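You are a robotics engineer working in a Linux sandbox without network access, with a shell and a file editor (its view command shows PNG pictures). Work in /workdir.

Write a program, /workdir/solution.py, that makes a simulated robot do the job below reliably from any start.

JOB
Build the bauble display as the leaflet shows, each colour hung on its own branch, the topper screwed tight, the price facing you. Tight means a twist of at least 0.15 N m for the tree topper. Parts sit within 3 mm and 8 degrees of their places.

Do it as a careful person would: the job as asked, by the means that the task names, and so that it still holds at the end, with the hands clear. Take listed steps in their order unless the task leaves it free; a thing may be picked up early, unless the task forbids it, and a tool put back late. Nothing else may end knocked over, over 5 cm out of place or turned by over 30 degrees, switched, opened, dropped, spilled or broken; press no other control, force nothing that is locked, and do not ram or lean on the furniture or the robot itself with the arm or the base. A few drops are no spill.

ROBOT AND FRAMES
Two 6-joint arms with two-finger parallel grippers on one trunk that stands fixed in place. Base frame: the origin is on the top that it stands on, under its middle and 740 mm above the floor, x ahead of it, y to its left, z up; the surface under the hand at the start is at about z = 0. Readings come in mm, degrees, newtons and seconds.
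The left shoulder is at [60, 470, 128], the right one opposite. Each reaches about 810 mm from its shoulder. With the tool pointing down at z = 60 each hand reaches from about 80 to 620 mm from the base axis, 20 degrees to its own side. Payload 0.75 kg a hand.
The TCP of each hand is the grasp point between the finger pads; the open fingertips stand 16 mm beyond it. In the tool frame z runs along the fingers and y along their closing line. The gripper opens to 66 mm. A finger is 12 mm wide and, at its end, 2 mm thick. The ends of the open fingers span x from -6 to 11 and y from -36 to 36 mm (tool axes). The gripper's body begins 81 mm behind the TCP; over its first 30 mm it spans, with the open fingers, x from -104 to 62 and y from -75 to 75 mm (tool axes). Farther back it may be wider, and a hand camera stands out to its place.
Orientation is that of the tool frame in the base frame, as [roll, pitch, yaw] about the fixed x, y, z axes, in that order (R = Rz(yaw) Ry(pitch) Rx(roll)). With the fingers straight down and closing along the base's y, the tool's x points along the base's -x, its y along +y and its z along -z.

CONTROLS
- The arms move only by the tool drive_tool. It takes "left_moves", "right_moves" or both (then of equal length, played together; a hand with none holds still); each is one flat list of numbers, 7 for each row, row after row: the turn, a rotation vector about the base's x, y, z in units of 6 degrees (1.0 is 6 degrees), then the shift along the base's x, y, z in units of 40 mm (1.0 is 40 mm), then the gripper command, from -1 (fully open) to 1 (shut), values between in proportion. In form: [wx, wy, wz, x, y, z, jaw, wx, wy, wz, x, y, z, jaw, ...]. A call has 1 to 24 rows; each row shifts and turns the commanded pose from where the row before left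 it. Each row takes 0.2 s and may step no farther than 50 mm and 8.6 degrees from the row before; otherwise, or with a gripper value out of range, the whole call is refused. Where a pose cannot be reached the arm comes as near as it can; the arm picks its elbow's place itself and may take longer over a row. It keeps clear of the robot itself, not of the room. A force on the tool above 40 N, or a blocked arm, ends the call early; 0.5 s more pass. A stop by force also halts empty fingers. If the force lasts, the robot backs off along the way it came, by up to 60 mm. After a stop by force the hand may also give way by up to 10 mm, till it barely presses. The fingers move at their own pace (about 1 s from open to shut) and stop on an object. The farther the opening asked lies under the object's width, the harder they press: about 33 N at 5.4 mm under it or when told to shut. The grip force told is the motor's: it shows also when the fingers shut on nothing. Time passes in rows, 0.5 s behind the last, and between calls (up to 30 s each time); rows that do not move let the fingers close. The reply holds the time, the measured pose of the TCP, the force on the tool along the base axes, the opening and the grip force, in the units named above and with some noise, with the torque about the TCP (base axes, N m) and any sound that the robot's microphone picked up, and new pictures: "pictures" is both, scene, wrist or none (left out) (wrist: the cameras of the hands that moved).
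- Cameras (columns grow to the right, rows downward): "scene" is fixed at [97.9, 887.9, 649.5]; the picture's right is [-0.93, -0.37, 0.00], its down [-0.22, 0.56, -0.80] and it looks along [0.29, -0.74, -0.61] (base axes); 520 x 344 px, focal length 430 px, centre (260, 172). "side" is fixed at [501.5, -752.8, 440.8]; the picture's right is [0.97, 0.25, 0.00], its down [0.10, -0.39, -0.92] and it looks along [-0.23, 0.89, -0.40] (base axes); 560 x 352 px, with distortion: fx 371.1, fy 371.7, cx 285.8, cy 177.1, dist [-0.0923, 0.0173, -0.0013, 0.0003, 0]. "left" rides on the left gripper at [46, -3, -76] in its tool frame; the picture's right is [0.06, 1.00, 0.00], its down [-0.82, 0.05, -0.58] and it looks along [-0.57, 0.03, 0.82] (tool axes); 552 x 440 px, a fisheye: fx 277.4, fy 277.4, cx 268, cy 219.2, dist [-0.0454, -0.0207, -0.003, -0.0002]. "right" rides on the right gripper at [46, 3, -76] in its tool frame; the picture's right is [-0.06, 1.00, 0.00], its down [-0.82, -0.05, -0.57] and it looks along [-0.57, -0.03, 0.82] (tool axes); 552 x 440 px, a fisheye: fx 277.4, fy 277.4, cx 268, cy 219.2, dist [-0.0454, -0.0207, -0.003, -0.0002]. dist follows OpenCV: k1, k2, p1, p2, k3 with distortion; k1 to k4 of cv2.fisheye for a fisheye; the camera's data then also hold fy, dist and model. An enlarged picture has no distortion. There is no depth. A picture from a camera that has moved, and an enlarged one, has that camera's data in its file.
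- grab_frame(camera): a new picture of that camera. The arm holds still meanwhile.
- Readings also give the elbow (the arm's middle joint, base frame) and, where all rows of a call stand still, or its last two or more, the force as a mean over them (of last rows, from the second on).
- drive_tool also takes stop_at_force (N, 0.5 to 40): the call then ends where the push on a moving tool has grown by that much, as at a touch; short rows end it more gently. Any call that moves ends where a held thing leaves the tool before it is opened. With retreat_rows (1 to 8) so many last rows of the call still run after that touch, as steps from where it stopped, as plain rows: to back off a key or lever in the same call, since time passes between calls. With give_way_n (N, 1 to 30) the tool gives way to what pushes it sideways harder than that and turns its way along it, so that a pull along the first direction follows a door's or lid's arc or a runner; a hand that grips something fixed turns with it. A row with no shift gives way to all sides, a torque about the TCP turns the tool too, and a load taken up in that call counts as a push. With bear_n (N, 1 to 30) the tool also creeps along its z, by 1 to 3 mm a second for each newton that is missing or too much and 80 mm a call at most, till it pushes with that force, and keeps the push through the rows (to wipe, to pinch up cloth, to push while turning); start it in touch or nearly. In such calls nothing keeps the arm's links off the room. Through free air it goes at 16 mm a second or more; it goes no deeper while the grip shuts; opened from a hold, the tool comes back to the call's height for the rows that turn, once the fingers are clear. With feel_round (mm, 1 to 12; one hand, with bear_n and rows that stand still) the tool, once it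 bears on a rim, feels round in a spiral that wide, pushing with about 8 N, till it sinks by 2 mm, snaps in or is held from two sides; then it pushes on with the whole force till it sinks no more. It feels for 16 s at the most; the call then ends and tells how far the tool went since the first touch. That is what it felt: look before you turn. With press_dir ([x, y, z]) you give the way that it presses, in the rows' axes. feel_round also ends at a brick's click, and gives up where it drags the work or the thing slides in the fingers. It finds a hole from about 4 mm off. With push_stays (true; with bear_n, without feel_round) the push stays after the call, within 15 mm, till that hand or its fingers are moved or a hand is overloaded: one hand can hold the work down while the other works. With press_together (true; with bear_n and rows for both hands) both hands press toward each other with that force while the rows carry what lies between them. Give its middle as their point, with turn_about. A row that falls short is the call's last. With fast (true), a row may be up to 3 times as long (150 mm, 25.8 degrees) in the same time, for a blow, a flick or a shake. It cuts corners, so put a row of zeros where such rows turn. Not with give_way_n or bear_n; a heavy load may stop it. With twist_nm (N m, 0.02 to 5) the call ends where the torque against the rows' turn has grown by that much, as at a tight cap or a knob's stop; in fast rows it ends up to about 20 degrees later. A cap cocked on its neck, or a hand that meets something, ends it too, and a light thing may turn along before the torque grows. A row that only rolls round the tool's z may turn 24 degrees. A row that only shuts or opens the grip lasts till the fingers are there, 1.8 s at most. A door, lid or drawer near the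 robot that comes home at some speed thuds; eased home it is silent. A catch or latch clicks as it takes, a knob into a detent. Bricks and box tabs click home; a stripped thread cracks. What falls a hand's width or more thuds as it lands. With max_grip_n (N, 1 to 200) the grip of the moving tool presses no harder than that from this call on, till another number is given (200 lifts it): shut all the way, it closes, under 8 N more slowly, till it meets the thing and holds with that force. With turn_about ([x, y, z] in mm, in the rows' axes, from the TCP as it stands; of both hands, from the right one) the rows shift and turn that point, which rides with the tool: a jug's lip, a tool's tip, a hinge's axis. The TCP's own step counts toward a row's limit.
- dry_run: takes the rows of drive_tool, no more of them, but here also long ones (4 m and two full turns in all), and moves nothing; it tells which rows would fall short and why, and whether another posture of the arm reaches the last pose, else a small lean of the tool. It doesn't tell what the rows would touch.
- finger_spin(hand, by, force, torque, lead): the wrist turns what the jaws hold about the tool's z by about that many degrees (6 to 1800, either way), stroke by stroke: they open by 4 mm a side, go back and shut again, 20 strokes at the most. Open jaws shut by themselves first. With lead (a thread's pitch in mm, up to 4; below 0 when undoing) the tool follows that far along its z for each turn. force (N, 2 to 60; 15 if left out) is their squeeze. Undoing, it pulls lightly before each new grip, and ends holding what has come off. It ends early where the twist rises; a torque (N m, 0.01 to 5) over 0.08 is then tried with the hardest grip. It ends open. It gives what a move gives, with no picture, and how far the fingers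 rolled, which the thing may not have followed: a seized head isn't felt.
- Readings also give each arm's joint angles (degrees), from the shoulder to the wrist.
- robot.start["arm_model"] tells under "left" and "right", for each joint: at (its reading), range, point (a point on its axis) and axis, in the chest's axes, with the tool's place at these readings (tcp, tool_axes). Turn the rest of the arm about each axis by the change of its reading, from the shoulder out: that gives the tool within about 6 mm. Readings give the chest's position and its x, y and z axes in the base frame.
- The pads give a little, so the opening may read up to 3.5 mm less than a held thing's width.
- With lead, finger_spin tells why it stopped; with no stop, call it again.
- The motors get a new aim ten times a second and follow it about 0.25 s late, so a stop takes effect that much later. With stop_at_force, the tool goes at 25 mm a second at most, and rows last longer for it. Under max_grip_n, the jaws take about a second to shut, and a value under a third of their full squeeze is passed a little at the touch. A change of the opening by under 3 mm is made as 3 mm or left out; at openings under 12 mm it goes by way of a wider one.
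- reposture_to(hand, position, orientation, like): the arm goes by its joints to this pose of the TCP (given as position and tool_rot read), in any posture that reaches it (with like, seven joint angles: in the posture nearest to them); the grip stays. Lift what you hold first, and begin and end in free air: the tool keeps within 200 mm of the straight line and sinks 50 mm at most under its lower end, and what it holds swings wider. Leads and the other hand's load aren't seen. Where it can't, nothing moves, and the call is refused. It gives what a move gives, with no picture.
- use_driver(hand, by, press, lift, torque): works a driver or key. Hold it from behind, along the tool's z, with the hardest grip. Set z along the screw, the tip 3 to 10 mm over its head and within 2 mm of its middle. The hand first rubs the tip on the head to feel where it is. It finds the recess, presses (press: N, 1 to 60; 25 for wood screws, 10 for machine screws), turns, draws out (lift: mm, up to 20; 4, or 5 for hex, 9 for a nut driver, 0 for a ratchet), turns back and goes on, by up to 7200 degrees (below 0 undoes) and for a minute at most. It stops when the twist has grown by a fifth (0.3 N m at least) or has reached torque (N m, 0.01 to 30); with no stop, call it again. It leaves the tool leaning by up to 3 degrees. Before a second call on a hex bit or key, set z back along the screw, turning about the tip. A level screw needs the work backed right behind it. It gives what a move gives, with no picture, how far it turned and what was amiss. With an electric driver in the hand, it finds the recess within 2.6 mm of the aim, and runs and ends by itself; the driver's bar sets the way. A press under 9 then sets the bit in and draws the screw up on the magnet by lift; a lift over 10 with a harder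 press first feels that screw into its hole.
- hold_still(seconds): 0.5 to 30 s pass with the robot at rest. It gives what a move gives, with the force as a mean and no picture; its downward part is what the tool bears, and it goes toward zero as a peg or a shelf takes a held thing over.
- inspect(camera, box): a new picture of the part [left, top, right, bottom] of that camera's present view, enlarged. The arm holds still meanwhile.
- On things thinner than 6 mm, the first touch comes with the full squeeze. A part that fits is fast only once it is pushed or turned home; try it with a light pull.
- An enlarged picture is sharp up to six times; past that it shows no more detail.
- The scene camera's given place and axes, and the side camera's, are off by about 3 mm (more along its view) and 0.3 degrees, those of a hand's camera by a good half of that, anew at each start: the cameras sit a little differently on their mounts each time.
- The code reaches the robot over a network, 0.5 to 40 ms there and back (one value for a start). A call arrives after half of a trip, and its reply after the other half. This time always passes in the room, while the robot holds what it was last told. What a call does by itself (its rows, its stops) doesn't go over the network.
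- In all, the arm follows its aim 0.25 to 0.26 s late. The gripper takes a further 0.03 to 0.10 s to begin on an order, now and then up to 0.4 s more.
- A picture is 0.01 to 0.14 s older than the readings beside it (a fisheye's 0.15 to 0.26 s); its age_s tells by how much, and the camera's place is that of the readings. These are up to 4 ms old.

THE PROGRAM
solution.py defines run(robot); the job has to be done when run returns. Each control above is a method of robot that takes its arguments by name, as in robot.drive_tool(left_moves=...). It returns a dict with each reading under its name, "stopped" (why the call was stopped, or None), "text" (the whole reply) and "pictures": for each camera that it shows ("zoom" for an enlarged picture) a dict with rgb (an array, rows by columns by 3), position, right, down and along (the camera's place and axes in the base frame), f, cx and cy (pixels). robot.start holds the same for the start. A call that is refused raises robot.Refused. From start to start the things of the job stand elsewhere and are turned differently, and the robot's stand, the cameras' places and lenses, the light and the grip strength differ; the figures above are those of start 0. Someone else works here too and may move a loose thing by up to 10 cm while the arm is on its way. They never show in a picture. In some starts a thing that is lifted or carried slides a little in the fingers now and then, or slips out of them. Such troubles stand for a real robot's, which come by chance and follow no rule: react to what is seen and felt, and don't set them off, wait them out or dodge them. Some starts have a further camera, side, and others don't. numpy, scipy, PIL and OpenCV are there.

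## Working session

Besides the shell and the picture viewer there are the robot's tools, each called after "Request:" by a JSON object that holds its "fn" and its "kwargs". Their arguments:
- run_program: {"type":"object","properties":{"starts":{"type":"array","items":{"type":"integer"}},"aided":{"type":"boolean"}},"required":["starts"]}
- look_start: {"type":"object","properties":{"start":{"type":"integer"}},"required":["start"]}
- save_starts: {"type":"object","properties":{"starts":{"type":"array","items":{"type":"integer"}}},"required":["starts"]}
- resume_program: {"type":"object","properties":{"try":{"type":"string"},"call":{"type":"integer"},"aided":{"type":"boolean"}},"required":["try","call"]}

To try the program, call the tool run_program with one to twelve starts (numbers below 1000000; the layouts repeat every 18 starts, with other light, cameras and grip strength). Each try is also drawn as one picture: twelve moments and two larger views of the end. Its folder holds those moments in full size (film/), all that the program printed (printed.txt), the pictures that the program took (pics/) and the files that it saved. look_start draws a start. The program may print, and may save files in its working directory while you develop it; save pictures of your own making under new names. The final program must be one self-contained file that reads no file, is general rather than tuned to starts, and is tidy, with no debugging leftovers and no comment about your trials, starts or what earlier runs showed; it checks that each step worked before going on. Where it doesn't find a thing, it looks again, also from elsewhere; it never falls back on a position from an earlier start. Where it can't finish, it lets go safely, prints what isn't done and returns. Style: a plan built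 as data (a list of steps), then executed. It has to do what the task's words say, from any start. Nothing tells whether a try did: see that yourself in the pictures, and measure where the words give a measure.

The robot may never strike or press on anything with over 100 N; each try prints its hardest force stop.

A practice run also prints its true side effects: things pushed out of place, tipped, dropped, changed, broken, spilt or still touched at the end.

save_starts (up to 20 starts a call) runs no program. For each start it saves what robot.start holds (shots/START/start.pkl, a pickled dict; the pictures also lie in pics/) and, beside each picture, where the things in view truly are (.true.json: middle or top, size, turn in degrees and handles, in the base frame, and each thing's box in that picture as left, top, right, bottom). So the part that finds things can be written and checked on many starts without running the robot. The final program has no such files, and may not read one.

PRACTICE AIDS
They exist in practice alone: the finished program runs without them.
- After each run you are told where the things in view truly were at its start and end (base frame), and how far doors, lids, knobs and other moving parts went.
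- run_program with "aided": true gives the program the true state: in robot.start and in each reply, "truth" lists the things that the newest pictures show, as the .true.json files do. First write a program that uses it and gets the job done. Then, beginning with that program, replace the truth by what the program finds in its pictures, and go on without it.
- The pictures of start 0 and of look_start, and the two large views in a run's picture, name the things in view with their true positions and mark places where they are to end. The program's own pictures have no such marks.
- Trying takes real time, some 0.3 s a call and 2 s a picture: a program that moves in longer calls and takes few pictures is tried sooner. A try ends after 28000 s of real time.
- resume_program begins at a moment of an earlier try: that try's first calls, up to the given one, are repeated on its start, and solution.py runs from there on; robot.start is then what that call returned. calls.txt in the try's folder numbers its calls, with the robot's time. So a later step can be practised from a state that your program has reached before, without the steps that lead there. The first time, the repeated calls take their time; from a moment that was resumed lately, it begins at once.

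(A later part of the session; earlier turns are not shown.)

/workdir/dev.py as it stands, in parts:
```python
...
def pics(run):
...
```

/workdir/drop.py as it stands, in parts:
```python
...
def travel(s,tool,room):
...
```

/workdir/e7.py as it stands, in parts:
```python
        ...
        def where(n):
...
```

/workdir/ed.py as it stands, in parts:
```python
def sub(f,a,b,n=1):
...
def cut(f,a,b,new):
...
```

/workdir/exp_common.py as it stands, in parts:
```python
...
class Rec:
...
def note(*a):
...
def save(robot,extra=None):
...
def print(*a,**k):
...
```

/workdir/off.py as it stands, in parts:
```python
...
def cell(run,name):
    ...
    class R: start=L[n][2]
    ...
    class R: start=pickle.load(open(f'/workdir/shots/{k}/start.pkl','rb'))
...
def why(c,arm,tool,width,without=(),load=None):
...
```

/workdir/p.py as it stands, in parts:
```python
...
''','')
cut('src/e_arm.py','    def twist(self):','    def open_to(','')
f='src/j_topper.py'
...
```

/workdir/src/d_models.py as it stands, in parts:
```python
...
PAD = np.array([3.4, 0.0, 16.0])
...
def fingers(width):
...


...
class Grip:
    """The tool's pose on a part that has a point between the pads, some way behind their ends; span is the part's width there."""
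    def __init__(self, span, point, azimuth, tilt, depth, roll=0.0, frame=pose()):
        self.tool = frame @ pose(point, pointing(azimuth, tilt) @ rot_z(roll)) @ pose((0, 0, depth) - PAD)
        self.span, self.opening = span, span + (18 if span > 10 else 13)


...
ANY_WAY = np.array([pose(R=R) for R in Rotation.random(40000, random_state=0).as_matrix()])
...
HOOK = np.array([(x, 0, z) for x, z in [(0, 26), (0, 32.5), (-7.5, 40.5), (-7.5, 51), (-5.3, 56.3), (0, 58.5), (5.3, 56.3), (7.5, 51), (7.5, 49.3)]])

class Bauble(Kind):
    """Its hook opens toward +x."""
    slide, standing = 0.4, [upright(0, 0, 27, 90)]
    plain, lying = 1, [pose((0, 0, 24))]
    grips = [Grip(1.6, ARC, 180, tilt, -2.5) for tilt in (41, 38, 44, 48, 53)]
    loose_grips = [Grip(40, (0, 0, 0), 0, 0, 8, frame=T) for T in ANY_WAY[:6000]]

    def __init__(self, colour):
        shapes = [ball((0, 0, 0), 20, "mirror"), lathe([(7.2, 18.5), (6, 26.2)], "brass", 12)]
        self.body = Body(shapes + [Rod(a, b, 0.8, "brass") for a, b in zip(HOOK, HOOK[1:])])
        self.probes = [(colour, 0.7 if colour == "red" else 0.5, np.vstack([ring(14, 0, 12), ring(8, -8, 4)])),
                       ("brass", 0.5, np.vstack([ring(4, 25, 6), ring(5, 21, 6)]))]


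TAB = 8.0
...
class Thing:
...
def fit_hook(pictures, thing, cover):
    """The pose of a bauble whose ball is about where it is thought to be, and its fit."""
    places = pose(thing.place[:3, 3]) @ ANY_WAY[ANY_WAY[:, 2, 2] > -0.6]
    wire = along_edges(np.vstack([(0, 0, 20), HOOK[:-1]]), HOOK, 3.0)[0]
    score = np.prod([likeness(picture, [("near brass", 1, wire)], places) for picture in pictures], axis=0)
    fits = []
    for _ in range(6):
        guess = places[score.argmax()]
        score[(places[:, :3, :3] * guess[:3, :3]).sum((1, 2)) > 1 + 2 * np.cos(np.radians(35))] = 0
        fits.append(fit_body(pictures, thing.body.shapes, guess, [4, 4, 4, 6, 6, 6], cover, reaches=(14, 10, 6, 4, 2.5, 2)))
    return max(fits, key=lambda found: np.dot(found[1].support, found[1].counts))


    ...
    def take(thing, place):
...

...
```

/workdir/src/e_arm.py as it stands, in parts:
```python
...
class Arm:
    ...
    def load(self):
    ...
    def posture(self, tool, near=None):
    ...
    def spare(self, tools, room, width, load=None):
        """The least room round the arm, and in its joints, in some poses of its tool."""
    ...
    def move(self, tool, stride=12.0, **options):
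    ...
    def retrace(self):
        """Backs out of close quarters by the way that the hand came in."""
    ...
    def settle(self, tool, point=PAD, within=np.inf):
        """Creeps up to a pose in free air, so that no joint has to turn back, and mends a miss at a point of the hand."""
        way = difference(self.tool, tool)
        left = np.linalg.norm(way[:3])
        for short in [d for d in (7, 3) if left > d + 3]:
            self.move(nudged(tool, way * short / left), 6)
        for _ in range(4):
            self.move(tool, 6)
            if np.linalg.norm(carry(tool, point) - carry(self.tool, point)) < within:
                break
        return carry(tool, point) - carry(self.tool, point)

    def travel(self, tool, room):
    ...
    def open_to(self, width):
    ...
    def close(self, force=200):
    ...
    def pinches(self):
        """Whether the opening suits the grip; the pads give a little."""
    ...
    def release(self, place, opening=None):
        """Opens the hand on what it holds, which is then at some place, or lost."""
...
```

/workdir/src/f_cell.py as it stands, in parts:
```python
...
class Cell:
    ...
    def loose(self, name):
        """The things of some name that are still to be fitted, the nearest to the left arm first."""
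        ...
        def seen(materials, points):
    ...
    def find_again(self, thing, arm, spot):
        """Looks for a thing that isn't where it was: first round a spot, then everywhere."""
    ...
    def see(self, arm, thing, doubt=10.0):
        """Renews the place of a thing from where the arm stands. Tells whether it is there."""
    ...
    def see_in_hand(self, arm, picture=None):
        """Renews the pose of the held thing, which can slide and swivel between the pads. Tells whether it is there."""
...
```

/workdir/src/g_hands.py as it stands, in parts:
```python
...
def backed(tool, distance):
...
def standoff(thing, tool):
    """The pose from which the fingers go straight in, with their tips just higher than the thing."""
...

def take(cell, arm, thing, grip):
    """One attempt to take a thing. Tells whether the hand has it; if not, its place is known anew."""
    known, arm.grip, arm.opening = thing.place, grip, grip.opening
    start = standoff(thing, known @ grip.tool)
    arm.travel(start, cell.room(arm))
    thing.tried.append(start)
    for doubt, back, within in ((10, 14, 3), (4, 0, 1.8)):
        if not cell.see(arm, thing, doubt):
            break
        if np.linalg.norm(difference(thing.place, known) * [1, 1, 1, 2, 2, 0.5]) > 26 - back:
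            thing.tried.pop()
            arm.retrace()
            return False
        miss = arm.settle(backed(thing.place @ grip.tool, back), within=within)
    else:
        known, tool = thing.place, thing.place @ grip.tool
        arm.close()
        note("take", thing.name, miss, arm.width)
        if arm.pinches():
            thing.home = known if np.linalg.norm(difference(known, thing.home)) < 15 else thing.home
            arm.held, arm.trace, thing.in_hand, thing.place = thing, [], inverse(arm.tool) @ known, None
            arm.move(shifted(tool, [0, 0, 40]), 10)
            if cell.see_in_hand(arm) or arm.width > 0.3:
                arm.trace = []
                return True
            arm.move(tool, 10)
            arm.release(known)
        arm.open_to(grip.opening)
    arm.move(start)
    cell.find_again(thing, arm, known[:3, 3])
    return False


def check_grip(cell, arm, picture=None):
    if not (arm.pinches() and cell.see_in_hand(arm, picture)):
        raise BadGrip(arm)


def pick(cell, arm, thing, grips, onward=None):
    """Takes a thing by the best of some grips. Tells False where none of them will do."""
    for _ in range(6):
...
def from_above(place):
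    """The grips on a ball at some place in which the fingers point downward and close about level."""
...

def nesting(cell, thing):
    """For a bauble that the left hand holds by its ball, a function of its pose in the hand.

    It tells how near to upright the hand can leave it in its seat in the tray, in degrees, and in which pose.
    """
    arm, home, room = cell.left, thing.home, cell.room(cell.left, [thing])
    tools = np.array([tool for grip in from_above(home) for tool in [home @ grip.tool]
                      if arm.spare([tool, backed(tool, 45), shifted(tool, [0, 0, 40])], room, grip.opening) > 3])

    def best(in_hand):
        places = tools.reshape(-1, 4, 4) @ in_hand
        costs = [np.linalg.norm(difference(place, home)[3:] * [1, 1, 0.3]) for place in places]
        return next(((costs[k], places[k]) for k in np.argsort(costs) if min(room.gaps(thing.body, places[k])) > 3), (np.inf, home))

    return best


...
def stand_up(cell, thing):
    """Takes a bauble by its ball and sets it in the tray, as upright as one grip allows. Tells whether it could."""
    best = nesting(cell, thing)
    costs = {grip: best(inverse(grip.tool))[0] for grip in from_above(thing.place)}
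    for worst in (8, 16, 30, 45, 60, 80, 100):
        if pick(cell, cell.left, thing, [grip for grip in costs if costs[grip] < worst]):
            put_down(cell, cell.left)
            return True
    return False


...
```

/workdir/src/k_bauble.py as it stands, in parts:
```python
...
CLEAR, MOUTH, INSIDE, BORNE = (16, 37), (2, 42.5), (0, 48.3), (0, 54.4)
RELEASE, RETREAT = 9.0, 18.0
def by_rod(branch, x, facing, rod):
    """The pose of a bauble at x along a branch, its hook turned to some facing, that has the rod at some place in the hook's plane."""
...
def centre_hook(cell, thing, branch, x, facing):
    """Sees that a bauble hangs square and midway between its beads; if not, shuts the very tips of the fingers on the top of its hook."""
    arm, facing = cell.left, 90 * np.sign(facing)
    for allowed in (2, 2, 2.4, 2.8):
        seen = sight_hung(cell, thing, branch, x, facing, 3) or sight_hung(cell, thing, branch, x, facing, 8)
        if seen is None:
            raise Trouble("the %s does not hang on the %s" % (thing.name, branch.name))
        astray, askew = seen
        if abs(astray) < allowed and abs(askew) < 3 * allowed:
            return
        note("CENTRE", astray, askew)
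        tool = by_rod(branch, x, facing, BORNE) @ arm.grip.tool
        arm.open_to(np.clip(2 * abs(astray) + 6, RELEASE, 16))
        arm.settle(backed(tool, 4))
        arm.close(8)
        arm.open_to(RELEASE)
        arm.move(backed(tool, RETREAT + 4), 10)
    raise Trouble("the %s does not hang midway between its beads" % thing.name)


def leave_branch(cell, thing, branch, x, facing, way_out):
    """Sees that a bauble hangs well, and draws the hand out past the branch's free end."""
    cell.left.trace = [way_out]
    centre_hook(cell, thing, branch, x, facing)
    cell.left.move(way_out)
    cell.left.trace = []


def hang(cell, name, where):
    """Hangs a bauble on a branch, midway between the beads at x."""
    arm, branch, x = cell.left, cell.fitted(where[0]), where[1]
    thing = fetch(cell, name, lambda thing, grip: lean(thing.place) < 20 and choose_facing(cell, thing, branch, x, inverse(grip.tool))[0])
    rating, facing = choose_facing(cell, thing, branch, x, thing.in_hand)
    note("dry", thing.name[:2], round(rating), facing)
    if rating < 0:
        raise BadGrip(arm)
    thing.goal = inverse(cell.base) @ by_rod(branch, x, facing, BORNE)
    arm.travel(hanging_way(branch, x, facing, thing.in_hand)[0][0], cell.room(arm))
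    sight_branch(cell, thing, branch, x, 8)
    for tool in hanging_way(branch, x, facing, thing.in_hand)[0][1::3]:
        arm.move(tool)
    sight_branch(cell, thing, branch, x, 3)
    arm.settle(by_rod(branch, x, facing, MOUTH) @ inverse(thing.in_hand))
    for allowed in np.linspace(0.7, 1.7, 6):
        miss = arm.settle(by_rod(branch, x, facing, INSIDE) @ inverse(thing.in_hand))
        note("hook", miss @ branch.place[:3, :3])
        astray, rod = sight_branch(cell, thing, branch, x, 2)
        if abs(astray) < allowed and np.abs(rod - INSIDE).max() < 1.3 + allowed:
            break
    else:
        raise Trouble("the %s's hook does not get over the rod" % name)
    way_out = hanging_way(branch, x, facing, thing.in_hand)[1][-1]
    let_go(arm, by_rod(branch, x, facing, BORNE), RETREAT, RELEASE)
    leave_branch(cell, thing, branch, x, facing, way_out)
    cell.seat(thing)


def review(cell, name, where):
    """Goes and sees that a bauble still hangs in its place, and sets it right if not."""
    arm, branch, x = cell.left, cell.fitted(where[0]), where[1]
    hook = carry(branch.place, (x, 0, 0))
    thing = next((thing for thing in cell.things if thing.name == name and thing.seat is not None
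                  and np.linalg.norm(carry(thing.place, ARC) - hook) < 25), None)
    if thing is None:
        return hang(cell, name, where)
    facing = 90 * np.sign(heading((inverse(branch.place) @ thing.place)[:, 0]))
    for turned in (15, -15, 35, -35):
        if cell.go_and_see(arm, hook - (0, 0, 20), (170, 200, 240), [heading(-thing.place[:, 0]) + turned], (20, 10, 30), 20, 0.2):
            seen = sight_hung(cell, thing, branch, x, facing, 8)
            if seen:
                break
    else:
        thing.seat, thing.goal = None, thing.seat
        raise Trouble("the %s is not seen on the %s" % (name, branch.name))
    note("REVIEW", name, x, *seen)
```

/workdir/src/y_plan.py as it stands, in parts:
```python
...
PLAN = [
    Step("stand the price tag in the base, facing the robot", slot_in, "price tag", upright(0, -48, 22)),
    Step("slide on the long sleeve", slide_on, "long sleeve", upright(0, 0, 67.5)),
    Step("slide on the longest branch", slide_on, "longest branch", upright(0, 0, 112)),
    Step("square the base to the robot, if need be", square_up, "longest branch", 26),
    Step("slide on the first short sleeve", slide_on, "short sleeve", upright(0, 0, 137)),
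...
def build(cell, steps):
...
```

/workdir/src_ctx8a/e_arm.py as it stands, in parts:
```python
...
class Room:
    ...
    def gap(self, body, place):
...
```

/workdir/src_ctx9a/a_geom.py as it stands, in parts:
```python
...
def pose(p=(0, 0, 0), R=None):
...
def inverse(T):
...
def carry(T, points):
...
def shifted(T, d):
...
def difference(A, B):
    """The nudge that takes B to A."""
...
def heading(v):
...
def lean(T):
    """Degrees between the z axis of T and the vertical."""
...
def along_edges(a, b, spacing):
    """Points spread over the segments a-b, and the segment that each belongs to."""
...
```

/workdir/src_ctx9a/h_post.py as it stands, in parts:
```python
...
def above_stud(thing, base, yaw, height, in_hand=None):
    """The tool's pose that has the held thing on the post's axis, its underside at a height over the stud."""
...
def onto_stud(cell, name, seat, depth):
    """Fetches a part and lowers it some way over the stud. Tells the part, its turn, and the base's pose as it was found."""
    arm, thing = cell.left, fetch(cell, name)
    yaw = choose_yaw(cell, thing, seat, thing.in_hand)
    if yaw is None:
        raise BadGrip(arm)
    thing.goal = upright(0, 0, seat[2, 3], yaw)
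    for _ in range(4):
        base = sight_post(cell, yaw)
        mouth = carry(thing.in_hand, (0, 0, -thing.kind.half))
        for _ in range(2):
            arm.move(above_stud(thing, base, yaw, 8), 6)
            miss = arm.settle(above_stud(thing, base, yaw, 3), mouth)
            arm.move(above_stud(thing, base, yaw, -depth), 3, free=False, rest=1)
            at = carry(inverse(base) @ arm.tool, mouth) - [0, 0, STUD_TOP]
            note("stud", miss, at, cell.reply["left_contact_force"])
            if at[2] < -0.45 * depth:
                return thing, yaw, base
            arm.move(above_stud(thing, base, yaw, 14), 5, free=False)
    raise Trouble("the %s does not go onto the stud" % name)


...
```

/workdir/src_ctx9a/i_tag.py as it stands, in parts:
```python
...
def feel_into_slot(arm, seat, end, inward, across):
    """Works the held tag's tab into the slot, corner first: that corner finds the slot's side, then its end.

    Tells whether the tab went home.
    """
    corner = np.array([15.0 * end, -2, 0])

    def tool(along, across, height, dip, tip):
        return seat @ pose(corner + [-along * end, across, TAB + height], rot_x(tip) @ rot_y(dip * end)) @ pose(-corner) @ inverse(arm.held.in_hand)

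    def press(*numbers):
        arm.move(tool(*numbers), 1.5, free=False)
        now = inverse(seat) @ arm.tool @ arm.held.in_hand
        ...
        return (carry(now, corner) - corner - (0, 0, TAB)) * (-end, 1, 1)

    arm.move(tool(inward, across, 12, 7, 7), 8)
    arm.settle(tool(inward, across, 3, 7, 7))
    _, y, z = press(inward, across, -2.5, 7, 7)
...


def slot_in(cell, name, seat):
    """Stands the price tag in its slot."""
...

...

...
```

View /workdir/v/a.png

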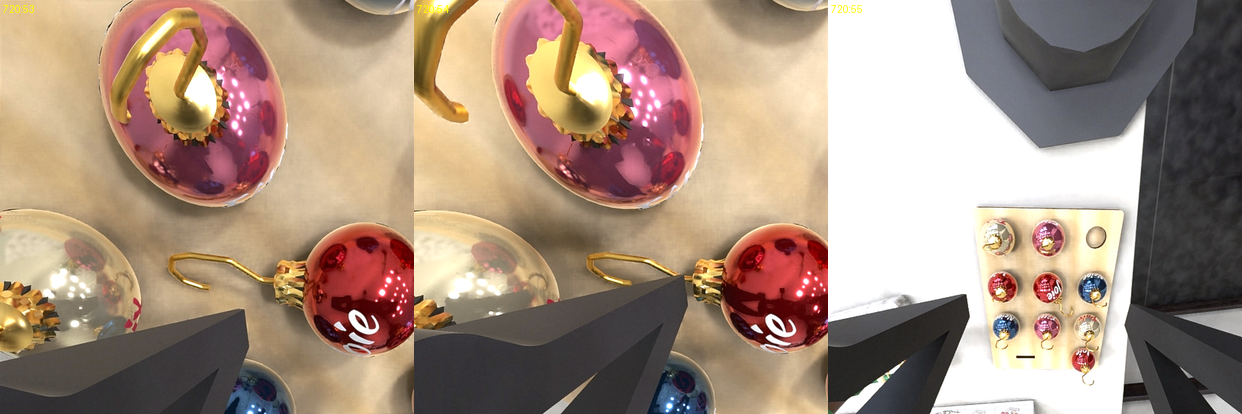

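```bash
cd /workdir && cat > e1.py <<'E'
from ed import *
f='src/d_models.py'
sub(f,'''    loose_grips = [Grip(40, (0, 0, 0), 0, 0, 8, frame=T) for T in ANY_WAY[:6000]]
''','''    loose_grips = [Grip(40, (0, 0, 0), 0, 0, 6, frame=T) for T in ANY_WAY[:8000]]
''')
sub(f,'span + (18 if span > 10 else 13)','span + (18 if 10 < span < 35 else 13)')
sub(f,'''    wire = along_edges(np.vstack([(0, 0, 20), HOOK[:-1]]), HOOK, 3.0)[0]
''','')
sub(f,'1, wire)]','1, WIRE)]')
sub(f,'''

class Bauble(''','''WIRE = along_edges(np.vstack([(0, 0, 20), HOOK[:-1]]), HOOK, 3.0)[0]


class Bauble(''')
f='src/g_hands.py'
sub(f,'''for grip in from_above(thing.place)}
''','''for grip in from_above(thing.place) if clear_of_hook(grip)}
''')
sub(f,'''def nesting(''','''def clear_of_hook(grip):
    wire = np.c_[WIRE, np.where(WIRE[:, 2] < HOOK[0, 2], 7, 1)]
    return min(fingers(width).gap(grip.tool, wire) for width in (grip.span, grip.opening)) > 3


def nesting(''')
cut(f,'def take(cell','def check_grip','''def take(cell, arm, thing, grip):
    """One attempt to take a thing. Tells whether the hand has it; if not, its place is known anew."""
    known, arm.grip, arm.opening = thing.place, grip, grip.opening
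    start = standoff(thing, known @ grip.tool)
    arm.travel(start, cell.room(arm))
    thing.tried.append(start)
    for doubt, moved, back, within in ((10, 12, 14, 3), (4, 20, 0, 1.8)):
        if not cell.see(arm, thing, doubt):
            break
        if np.linalg.norm(difference(thing.place, known) * [1, 1, 1, 2, 2, 0.5]) > moved:
            thing.tried.pop()
            arm.retrace()
            return False
        if np.linalg.norm(arm.settle(backed(thing.place @ grip.tool, back), within=within)) > within + 4:
            note("BLOCKED", difference(arm.tool, backed(thing.place @ grip.tool, back)))
            break
    else:
        if lift(cell, arm, thing):
            return True
    arm.move(start)
    cell.find_again(thing, arm, known[:3, 3])
    return False


def lift(cell, arm, thing):
    """Shuts the hand on a thing and lifts it. Tells whether it came along; if not, the hand is open again."""
    place, tool = thing.place, thing.place @ arm.grip.tool
    arm.close()
    note("take", thing.name, carry(tool, PAD) - carry(arm.tool, PAD), arm.width)
    if not arm.pinches():
        arm.open_to(arm.grip.opening)
        return False
    if np.linalg.norm(difference(place, thing.home) * [1, 1, 1, 5, 5, 1]) < 20:
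        thing.home = place
    arm.held, arm.trace, thing.in_hand, thing.place = thing, [], inverse(arm.tool) @ place, None
    arm.move(shifted(tool, [0, 0, 40]), 10)
    if not (cell.see_in_hand(arm) or arm.width > 0.3):
        arm.move(tool, 10)
        arm.release(place)
    arm.trace = []
    return arm.held is thing


''')
f='src/e_arm.py'
sub(f,'''            if np.linalg.norm(carry(tool, point) - carry(self.tool, point)) < within:
                break
        return carry(tool, point) - carry(self.tool, point)
''','''            miss = carry(tool, point) - carry(self.tool, point)
            if not within < np.linalg.norm(miss) < 8:
                break
        return miss
''')
sub(f,'and mends a miss at a point of the hand."""','and mends a small miss at a point of the hand."""')
E
python e1.py; ./mk.sh drop.py; cat > t59.py <<'E'
from off import *
c=cell('039_start720','s14'); th=c.loose('red bauble')[0]
P,X=pickle.load(open('runs/039_start720/pics.pkl','rb')); PP,_=pics('039_start720')
th.place=pose((372.8,240.6,24.5)); th.place,fit=fit_hook([PP[105],PP[106]],th,[]); print(th.place, c.base[:3,3])
room=c.room(c.left,[th],-12); R=[]
for g in Bauble.loose_grips:
    t=th.place@g.tool
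    if t[2,2]<-0.4 and abs(t[2,1])<0.5 and c.left.posture(t) is not None:
        R.append((c.left.spare([t],room,50),c.left.spare([t,standoff(th,t),shifted(t,[0,0,40])],room,53),heading(t[:,2]),180-lean(t),t[2,1],why(c,c.left,shifted(t,[0,0,40]),53,[th])))
for r in sorted(R,key=lambda r:-r[0])[:8]: print(np.array(r[:5]),r[5])
E
python t59.py
```

```text
[[  0.   -0.4  -0.9 373.3]
 [ -0.5  -0.8   0.3 238.3]
 [ -0.9   0.4  -0.2  20. ]
 [  0.    0.    0.    1. ]] [381.8 153.7   0. ]
[  -0.4  -10.4 -139.4   56.8   -0.5] [('longest branch0/f', np.float64(-10.4)), ('red bauble13/f', np.float64(-3.1))]
[ -1.6 -99.  -28.3  66.    0.5] [('red bauble13/f', np.float64(-7.6)), ('longest branch0/f', np.float64(-4.4))]
[  -2.8  -10.1 -140.7   52.4   -0.4] [('longest branch0/f', np.float64(-10.1)), ('red bauble13/f', np.float64(-4.3))]
[ -3.6 -99.  -42.2  57.4   0.4] [('longest branch0/f', np.float64(-16.5)), ('red bauble13/f', np.float64(-4.1))]
[  -4.2   -9.7 -134.2   65.3   -0.3] [('red bauble13/f', np.float64(-6.2)), ('longest branch0/f', np.float64(-6.1))]
[  -4.3  -13.1 -143.8   44.7   -0.5] [('longest branch0/f', np.float64(-13.1)), ('red bauble13/f', np.float64(-0.4))]
[  -4.4  -12.3 -139.    46.4    0.2] [('longest branch0/f', np.float64(-12.3)), ('red bauble13/f', np.float64(-6.1))]
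[  -4.7  -11.1 -143.4   49.3   -0.3] [('longest branch0/f', np.float64(-11.1)), ('red bauble13/f', np.float64(-6.0))]
```

```bash
cd /workdir && for d in runs/036*; do echo -n "$(basename $d | cut -c10-):$(( $(grep -c ' tab ' $d/notes.txt) / 7 )) "; done; echo; for s in 218 327; do grep -E " tab | tag \[" runs/036_start$s/notes.txt | cut -c1-90; done
```

```text
1018:1 103:5 1128:0 1238:1 1347:1 218:1 327:2 551:1 674:1 720:1 833:2 906:2 
130 take price tag [0.1 -0.7 0.5] 2.8
146   tab [4.0 1.2 -2.5 7.0 7.0] [3.4 1.1 -1.4] [6.9 6.9 0.3]
147   tab [4.0 -2.5 -2.9 7.0 7.0] [3.5 0.3 -1.6] [7.2 6.7 0.4]
148   tab [4.0 0.3 -5.6 7.0 3.0] [3.4 0.9 -1.6] [3.1 6.9 0.3]
149   tab [-2.5 0.9 -2.1 7.0 1.0] [0.8 0.8 -2.5] [1.0 7.3 0.2]
150   tab [-0.2 0.8 -6.0 6.0 0.0] [1.0 0.8 -5.9] [-0.2 6.3 0.3]
151   tab [0.5 0.8 -9.4 2.0 0.0] [0.5 0.7 -9.3] [-0.1 1.9 0.2]
152   tab [0.5 0.7 -11.0 0.0 0.0] [0.5 0.8 -8.2] [0.3 0.0 -0.1]
161 tag [0.4 -0.5 0.2 -0.2 0.6 -0.0]
108 take price tag [-0.4 0.3 0.9] 2.9
124   tab [4.0 1.2 -2.5 7.0 7.0] [6.0 1.7 0.7] [7.1 7.5 0.5]
125   tab [4.0 -2.5 -0.8 7.0 7.0] [3.9 -1.5 0.6] [7.5 6.8 0.5]
126   tab [4.0 -1.5 -3.4 7.0 3.0] [4.3 -1.9 1.0] [3.6 6.8 0.4]
127   tab [-2.5 -1.9 0.5 7.0 1.0] [-0.6 -2.4 1.0] [0.9 7.2 0.2]
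128   tab [-1.6 -2.4 -2.5 6.0 0.0] [-0.4 -2.4 0.9] [0.2 6.5 -0.2]
129   tab [-0.9 -2.4 -2.6 2.0 0.0] [-1.6 -4.3 1.0] [0.1 1.7 -0.2]
130   tab [-1.6 -4.3 -3.0 0.0 0.0] [-1.6 -5.5 1.1] [0.3 -0.0 -0.3]
141   tab [4.0 2.5 -2.5 7.0 7.0] [4.3 2.1 -0.1] [6.9 7.3 0.6]
142   tab [4.0 -2.5 -1.6 7.0 7.0] [4.2 -2.7 0.1] [7.1 7.0 0.8]
143   tab [4.0 -2.7 -3.9 7.0 3.0] [4.3 -2.3 0.4] [3.5 7.0 0.6]
144   tab [-2.5 -2.3 -0.1 7.0 1.0] [-0.4 -2.1 0.5] [1.3 6.9 0.3]
145   tab [-1.4 -2.1 -3.0 6.0 0.0] [-0.9 -0.6 -0.8] [0.2 6.1 0.1]
146   tab [-1.4 -0.6 -4.3 2.0 0.0] [-0.4 -0.2 -1.3] [0.3 2.0 0.3]
147   tab [-0.4 -0.2 -5.3 0.0 0.0] [-0.3 0.1 -5.1] [0.1 -0.2 0.1]
155 tag [0.3 1.0 -0.0 -0.2 0.6 0.1]
```

```bash
cd /workdir && for s in 103 833 906 551 720 674 1018 1238 1347; do echo == $s; grep -E " tab | tag \[|TROUBLE.*tag" runs/036_start$s/notes.txt | grep -v "price tag \[" | awk '/ tab /{printf "%s %s %s ",$8,$9,$10; n++; if(n%7==0)print ""; next}{print}' | cut -c1-150; done
```

```text
== 103
[4.1 2.2 1.0] [3.9 -1.0 0.9] [4.8 -0.2 -1.4] [0.3 -0.2 -0.1] [0.3 -0.2 -0.7] [0.3 -0.3 -0.6] [0.9 -0.2 -0.0] 
[3.0 2.8 0.9] [2.6 -0.5 -0.3] [1.7 -1.5 1.0] [-4.0 -1.7 1.9] [-5.8 -2.1 1.1] [-7.2 -1.4 1.1] [-8.3 -0.4 1.3] 
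[5.1 0.3 -1.6] [5.9 -0.1 -1.0] [5.7 0.0 -1.3] [0.7 0.0 -0.3] [0.5 -0.0 -0.5] [1.1 0.6 -1.1] [1.0 0.6 -4.7] 
183 TROUBLE the price tag does not go into its slot
[4.8 0.9 -0.4] [3.8 -0.9 0.3] [4.2 -0.5 -0.3] [-1.5 -1.4 1.0] [-1.2 -1.8 1.0] [0.3 -1.3 1.5] [1.7 -0.6 -0.8] 
[5.5 2.9 0.5] [5.4 -1.9 0.8] [6.2 -1.0 -0.2] [-0.9 -1.0 0.5] [0.5 0.2 0.6] [2.5 -0.3 -1.4] [2.5 0.1 -5.1] 
303 tag [0.2 0.3 0.3 -0.4 0.1 -0.1]
== 833
[4.2 1.6 1.7] [4.0 -1.6 1.3] [3.2 -1.7 1.7] [-1.7 -1.3 1.4] [-1.3 -0.8 0.6] [-1.1 -0.6 0.4] [-1.1 -0.1 -3.0] 
[3.9 2.3 0.9] [3.0 -1.2 -0.0] [2.7 -0.5 -1.7] [0.1 -0.0 -3.2] [-0.0 -0.0 -5.0] [0.1 -0.0 -6.3] [-0.2 -0.2 -8.6] 
124 tag [0.0 0.1 -0.1 -0.4 0.5 0.2]
== 906
[4.0 1.8 1.4] [3.7 -0.9 1.4] [3.7 -0.0 -0.6] [-0.1 0.0 1.4] [-0.2 0.1 0.6] [-0.1 0.2 0.8] [0.4 -0.1 -3.2] 
[4.1 2.7 0.1] [2.2 -0.9 -0.5] [3.4 0.1 -2.0] [1.0 0.6 -3.2] [1.0 0.6 -4.7] [0.9 0.4 -7.1] [0.8 0.5 -8.3] 
124 tag [0.2 0.8 -0.3 -0.4 0.2 -0.0]
== 551
[4.6 0.8 -0.8] [4.6 -0.2 -0.7] [4.5 0.2 -0.6] [1.2 0.4 -0.1] [1.8 0.4 -5.0] [1.4 0.5 -7.5] [1.3 0.4 -6.8] 
109 tag [0.4 0.5 0.0 -0.2 0.5 -0.1]
== 720
[4.1 1.7 0.9] [4.4 -0.4 -0.1] [4.1 -0.1 -0.7] [0.3 0.5 -0.3] [0.3 0.4 -0.5] [0.4 0.1 -5.3] [0.3 0.2 -7.3] 
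131 tag [0.2 0.5 0.4 -0.5 0.6 -0.0]
== 674
[3.7 1.8 1.2] [4.1 -0.3 -0.5] [3.2 0.1 -0.9] [0.1 0.3 -0.8] [0.5 0.2 -4.3] [0.2 0.3 -7.5] [-0.3 0.2 -8.2] 
107 tag [0.0 0.2 -0.0 -0.4 0.1 0.1]
== 1018
[3.2 0.8 -1.9] [3.7 0.1 -1.8] [3.7 0.2 -2.0] [0.1 0.6 -3.1] [0.0 0.5 -5.1] [-0.2 0.4 -8.4] [-0.5 0.3 -8.5] 
109 tag [0.7 0.1 -0.3 -0.4 0.3 0.4]
== 1238
[4.5 0.3 -2.3] [3.7 0.1 -2.3] [2.9 -0.2 -2.5] [-0.7 0.2 -2.4] [-0.4 0.1 -3.8] [-0.7 0.1 -4.8] [-0.8 0.2 -7.3] 
158 tag [-0.1 -0.9 -0.0 -0.2 1.0 0.3]
== 1347
[3.9 0.8 -2.5] [3.3 0.4 -2.4] [2.2 0.3 -3.2] [-0.3 0.9 -3.3] [-0.4 0.9 -3.4] [-0.4 0.6 -7.0] [-0.5 0.8 -8.5] 
137 tag [0.5 0.3 -0.1 -0.3 0.8 0.3]
```

```bash
cd /workdir && cat > e1.py <<'E'
from ed import *
cut('src/i_tag.py','    arm.settle(tool(inward, across, 3','def slot_in','''    arm.settle(tool(inward, across, 3, 7, 7), within=2)
    _, y, z = press(inward, across, -4, 7, 7)
    _, y, z = press(inward, -2.5, z - 4, 7, 7)
    _, y, z = press(inward, y, z - 6, 7, 3)
    x, y, z = press(-2.5, y, z - 3, 7, 1)
    x, y, z = press(x - 1, y, z - 6, 6, 0)
    for dip in (2, -2, 2):
        x, y, z = press(x - dip / 4, y, max(z - 6, -TAB - 3), dip, 0)
        x, y, z = press(x, y, max(z - 7, -TAB - 4), 0, 0)
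        if not 2 - TAB < z < -0.5:
            break
    return z < 3 - TAB


''')
f='src/k_bauble.py'
sub(f,'''    note("REVIEW", name, x, *seen)
''','''    note("REVIEW", name, x, *seen)
    if abs(seen[0]) > 2.3 or abs(seen[1]) > 7:
        arm.grip, arm.opening = thing.kind.grips[0], RELEASE
        tools = {side: backed(by_rod(branch, x, side, BORNE) @ arm.grip.tool, RETREAT + 4) for side in (facing, -facing)}
        room = cell.room(arm)
        arm.travel(tools[facing], room)
        centre_hook(cell, thing, branch, x, facing)
''')
sub(f,'''        tools = {side: backed(by_rod(branch, x, side, BORNE) @ arm.grip.tool, RETREAT + 4) for side in (facing, -facing)}
        room = cell.room(arm)
        arm.travel(tools[facing], room)
''','''        arm.travel(backed(by_rod(branch, x, facing, BORNE) @ arm.grip.tool, RETREAT + 4), cell.room(arm))
''')
cut(f,'def leave_branch','def hang(','')
sub(f,'''    leave_branch(cell, thing, branch, x, facing, way_out)
''','''    arm.trace = [way_out]
    centre_hook(cell, thing, branch, x, facing)
    arm.move(way_out)
    arm.trace = []
''')
sub(f,'arm.settle(backed(tool, 4))','arm.settle(backed(tool, 4), within=1.2)')
sub('src/h_post.py','arm.settle(above_stud(thing, base, yaw, 3), mouth)','arm.settle(above_stud(thing, base, yaw, 3), mouth, 1.8)')
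E
python e1.py; cat > upto.py <<'E'
def run(robot):
    robot=Rec(robot)
    try: del PLAN[1:]; build(Cell(robot),list(PLAN))
    except Exception: print(traceback.format_exc()[-700:])
    finally: save(robot)
E
./mk.sh full.py; grep -h REVIEW runs/036*/notes.txt | awk '{printf "%s/%s ",$6,$7} END{print ""}'
```

```text
-0.7/-0.4 0.1/0.2 0.7/-0.6 0.5/0.6 0.4/-0.5 0.5/-0.7 0.4/0.5 -0.2/0.4 0.1/-0.2 -0.1/0.0 -0.3/-0.2 1.1/-2.2 -0.7/-0.3 0.8/0.9 -0.7/-0.8 -0.0/-0.2 1.2/-1.1 0.4/0.0 -1.1/-0.9 -1.4/1.7 0.4/-1.9 0.9/2.6 0.1/0.2 0.6/-0.5 0.5/-0.0 0.2/-0.9 -0.2/-0.5 -0.1/-0.3 -0.1/0.1 -0.3/0.1 -0.5/-0.1 0.4/-0.5 -0.3/0.1 -0.7/-0.4 -0.4/-0.8 -0.3/-0.2 -0.4/0.7 0.7/-0.6 -0.2/-0.5 -0.5/-0.7 -0.3/0.4 -0.5/1.6 -0.6/0.6 -1.3/-0.6 0.1/-2.5 -0.7/-0.3 0.5/-0.7 0.5/0.6 -1.1/-0.1 -0.0/0.0 0.3/-0.1 0.4/-1.0 0.1/-0.3 0.7/-0.1 0.4/-0.3 0.7/-1.3 -0.2/-0.9 0.7/-0.3 -0.1/0.3 0.5/-0.6 -1.2/-0.2 -0.8/0.3 -0.1/-0.6 0.6/-0.1 0.4/0.5 0.4/-0.0 -0.1/0.0 0.3/-0.5 -0.0/-0.7 0.1/-0.5 
```

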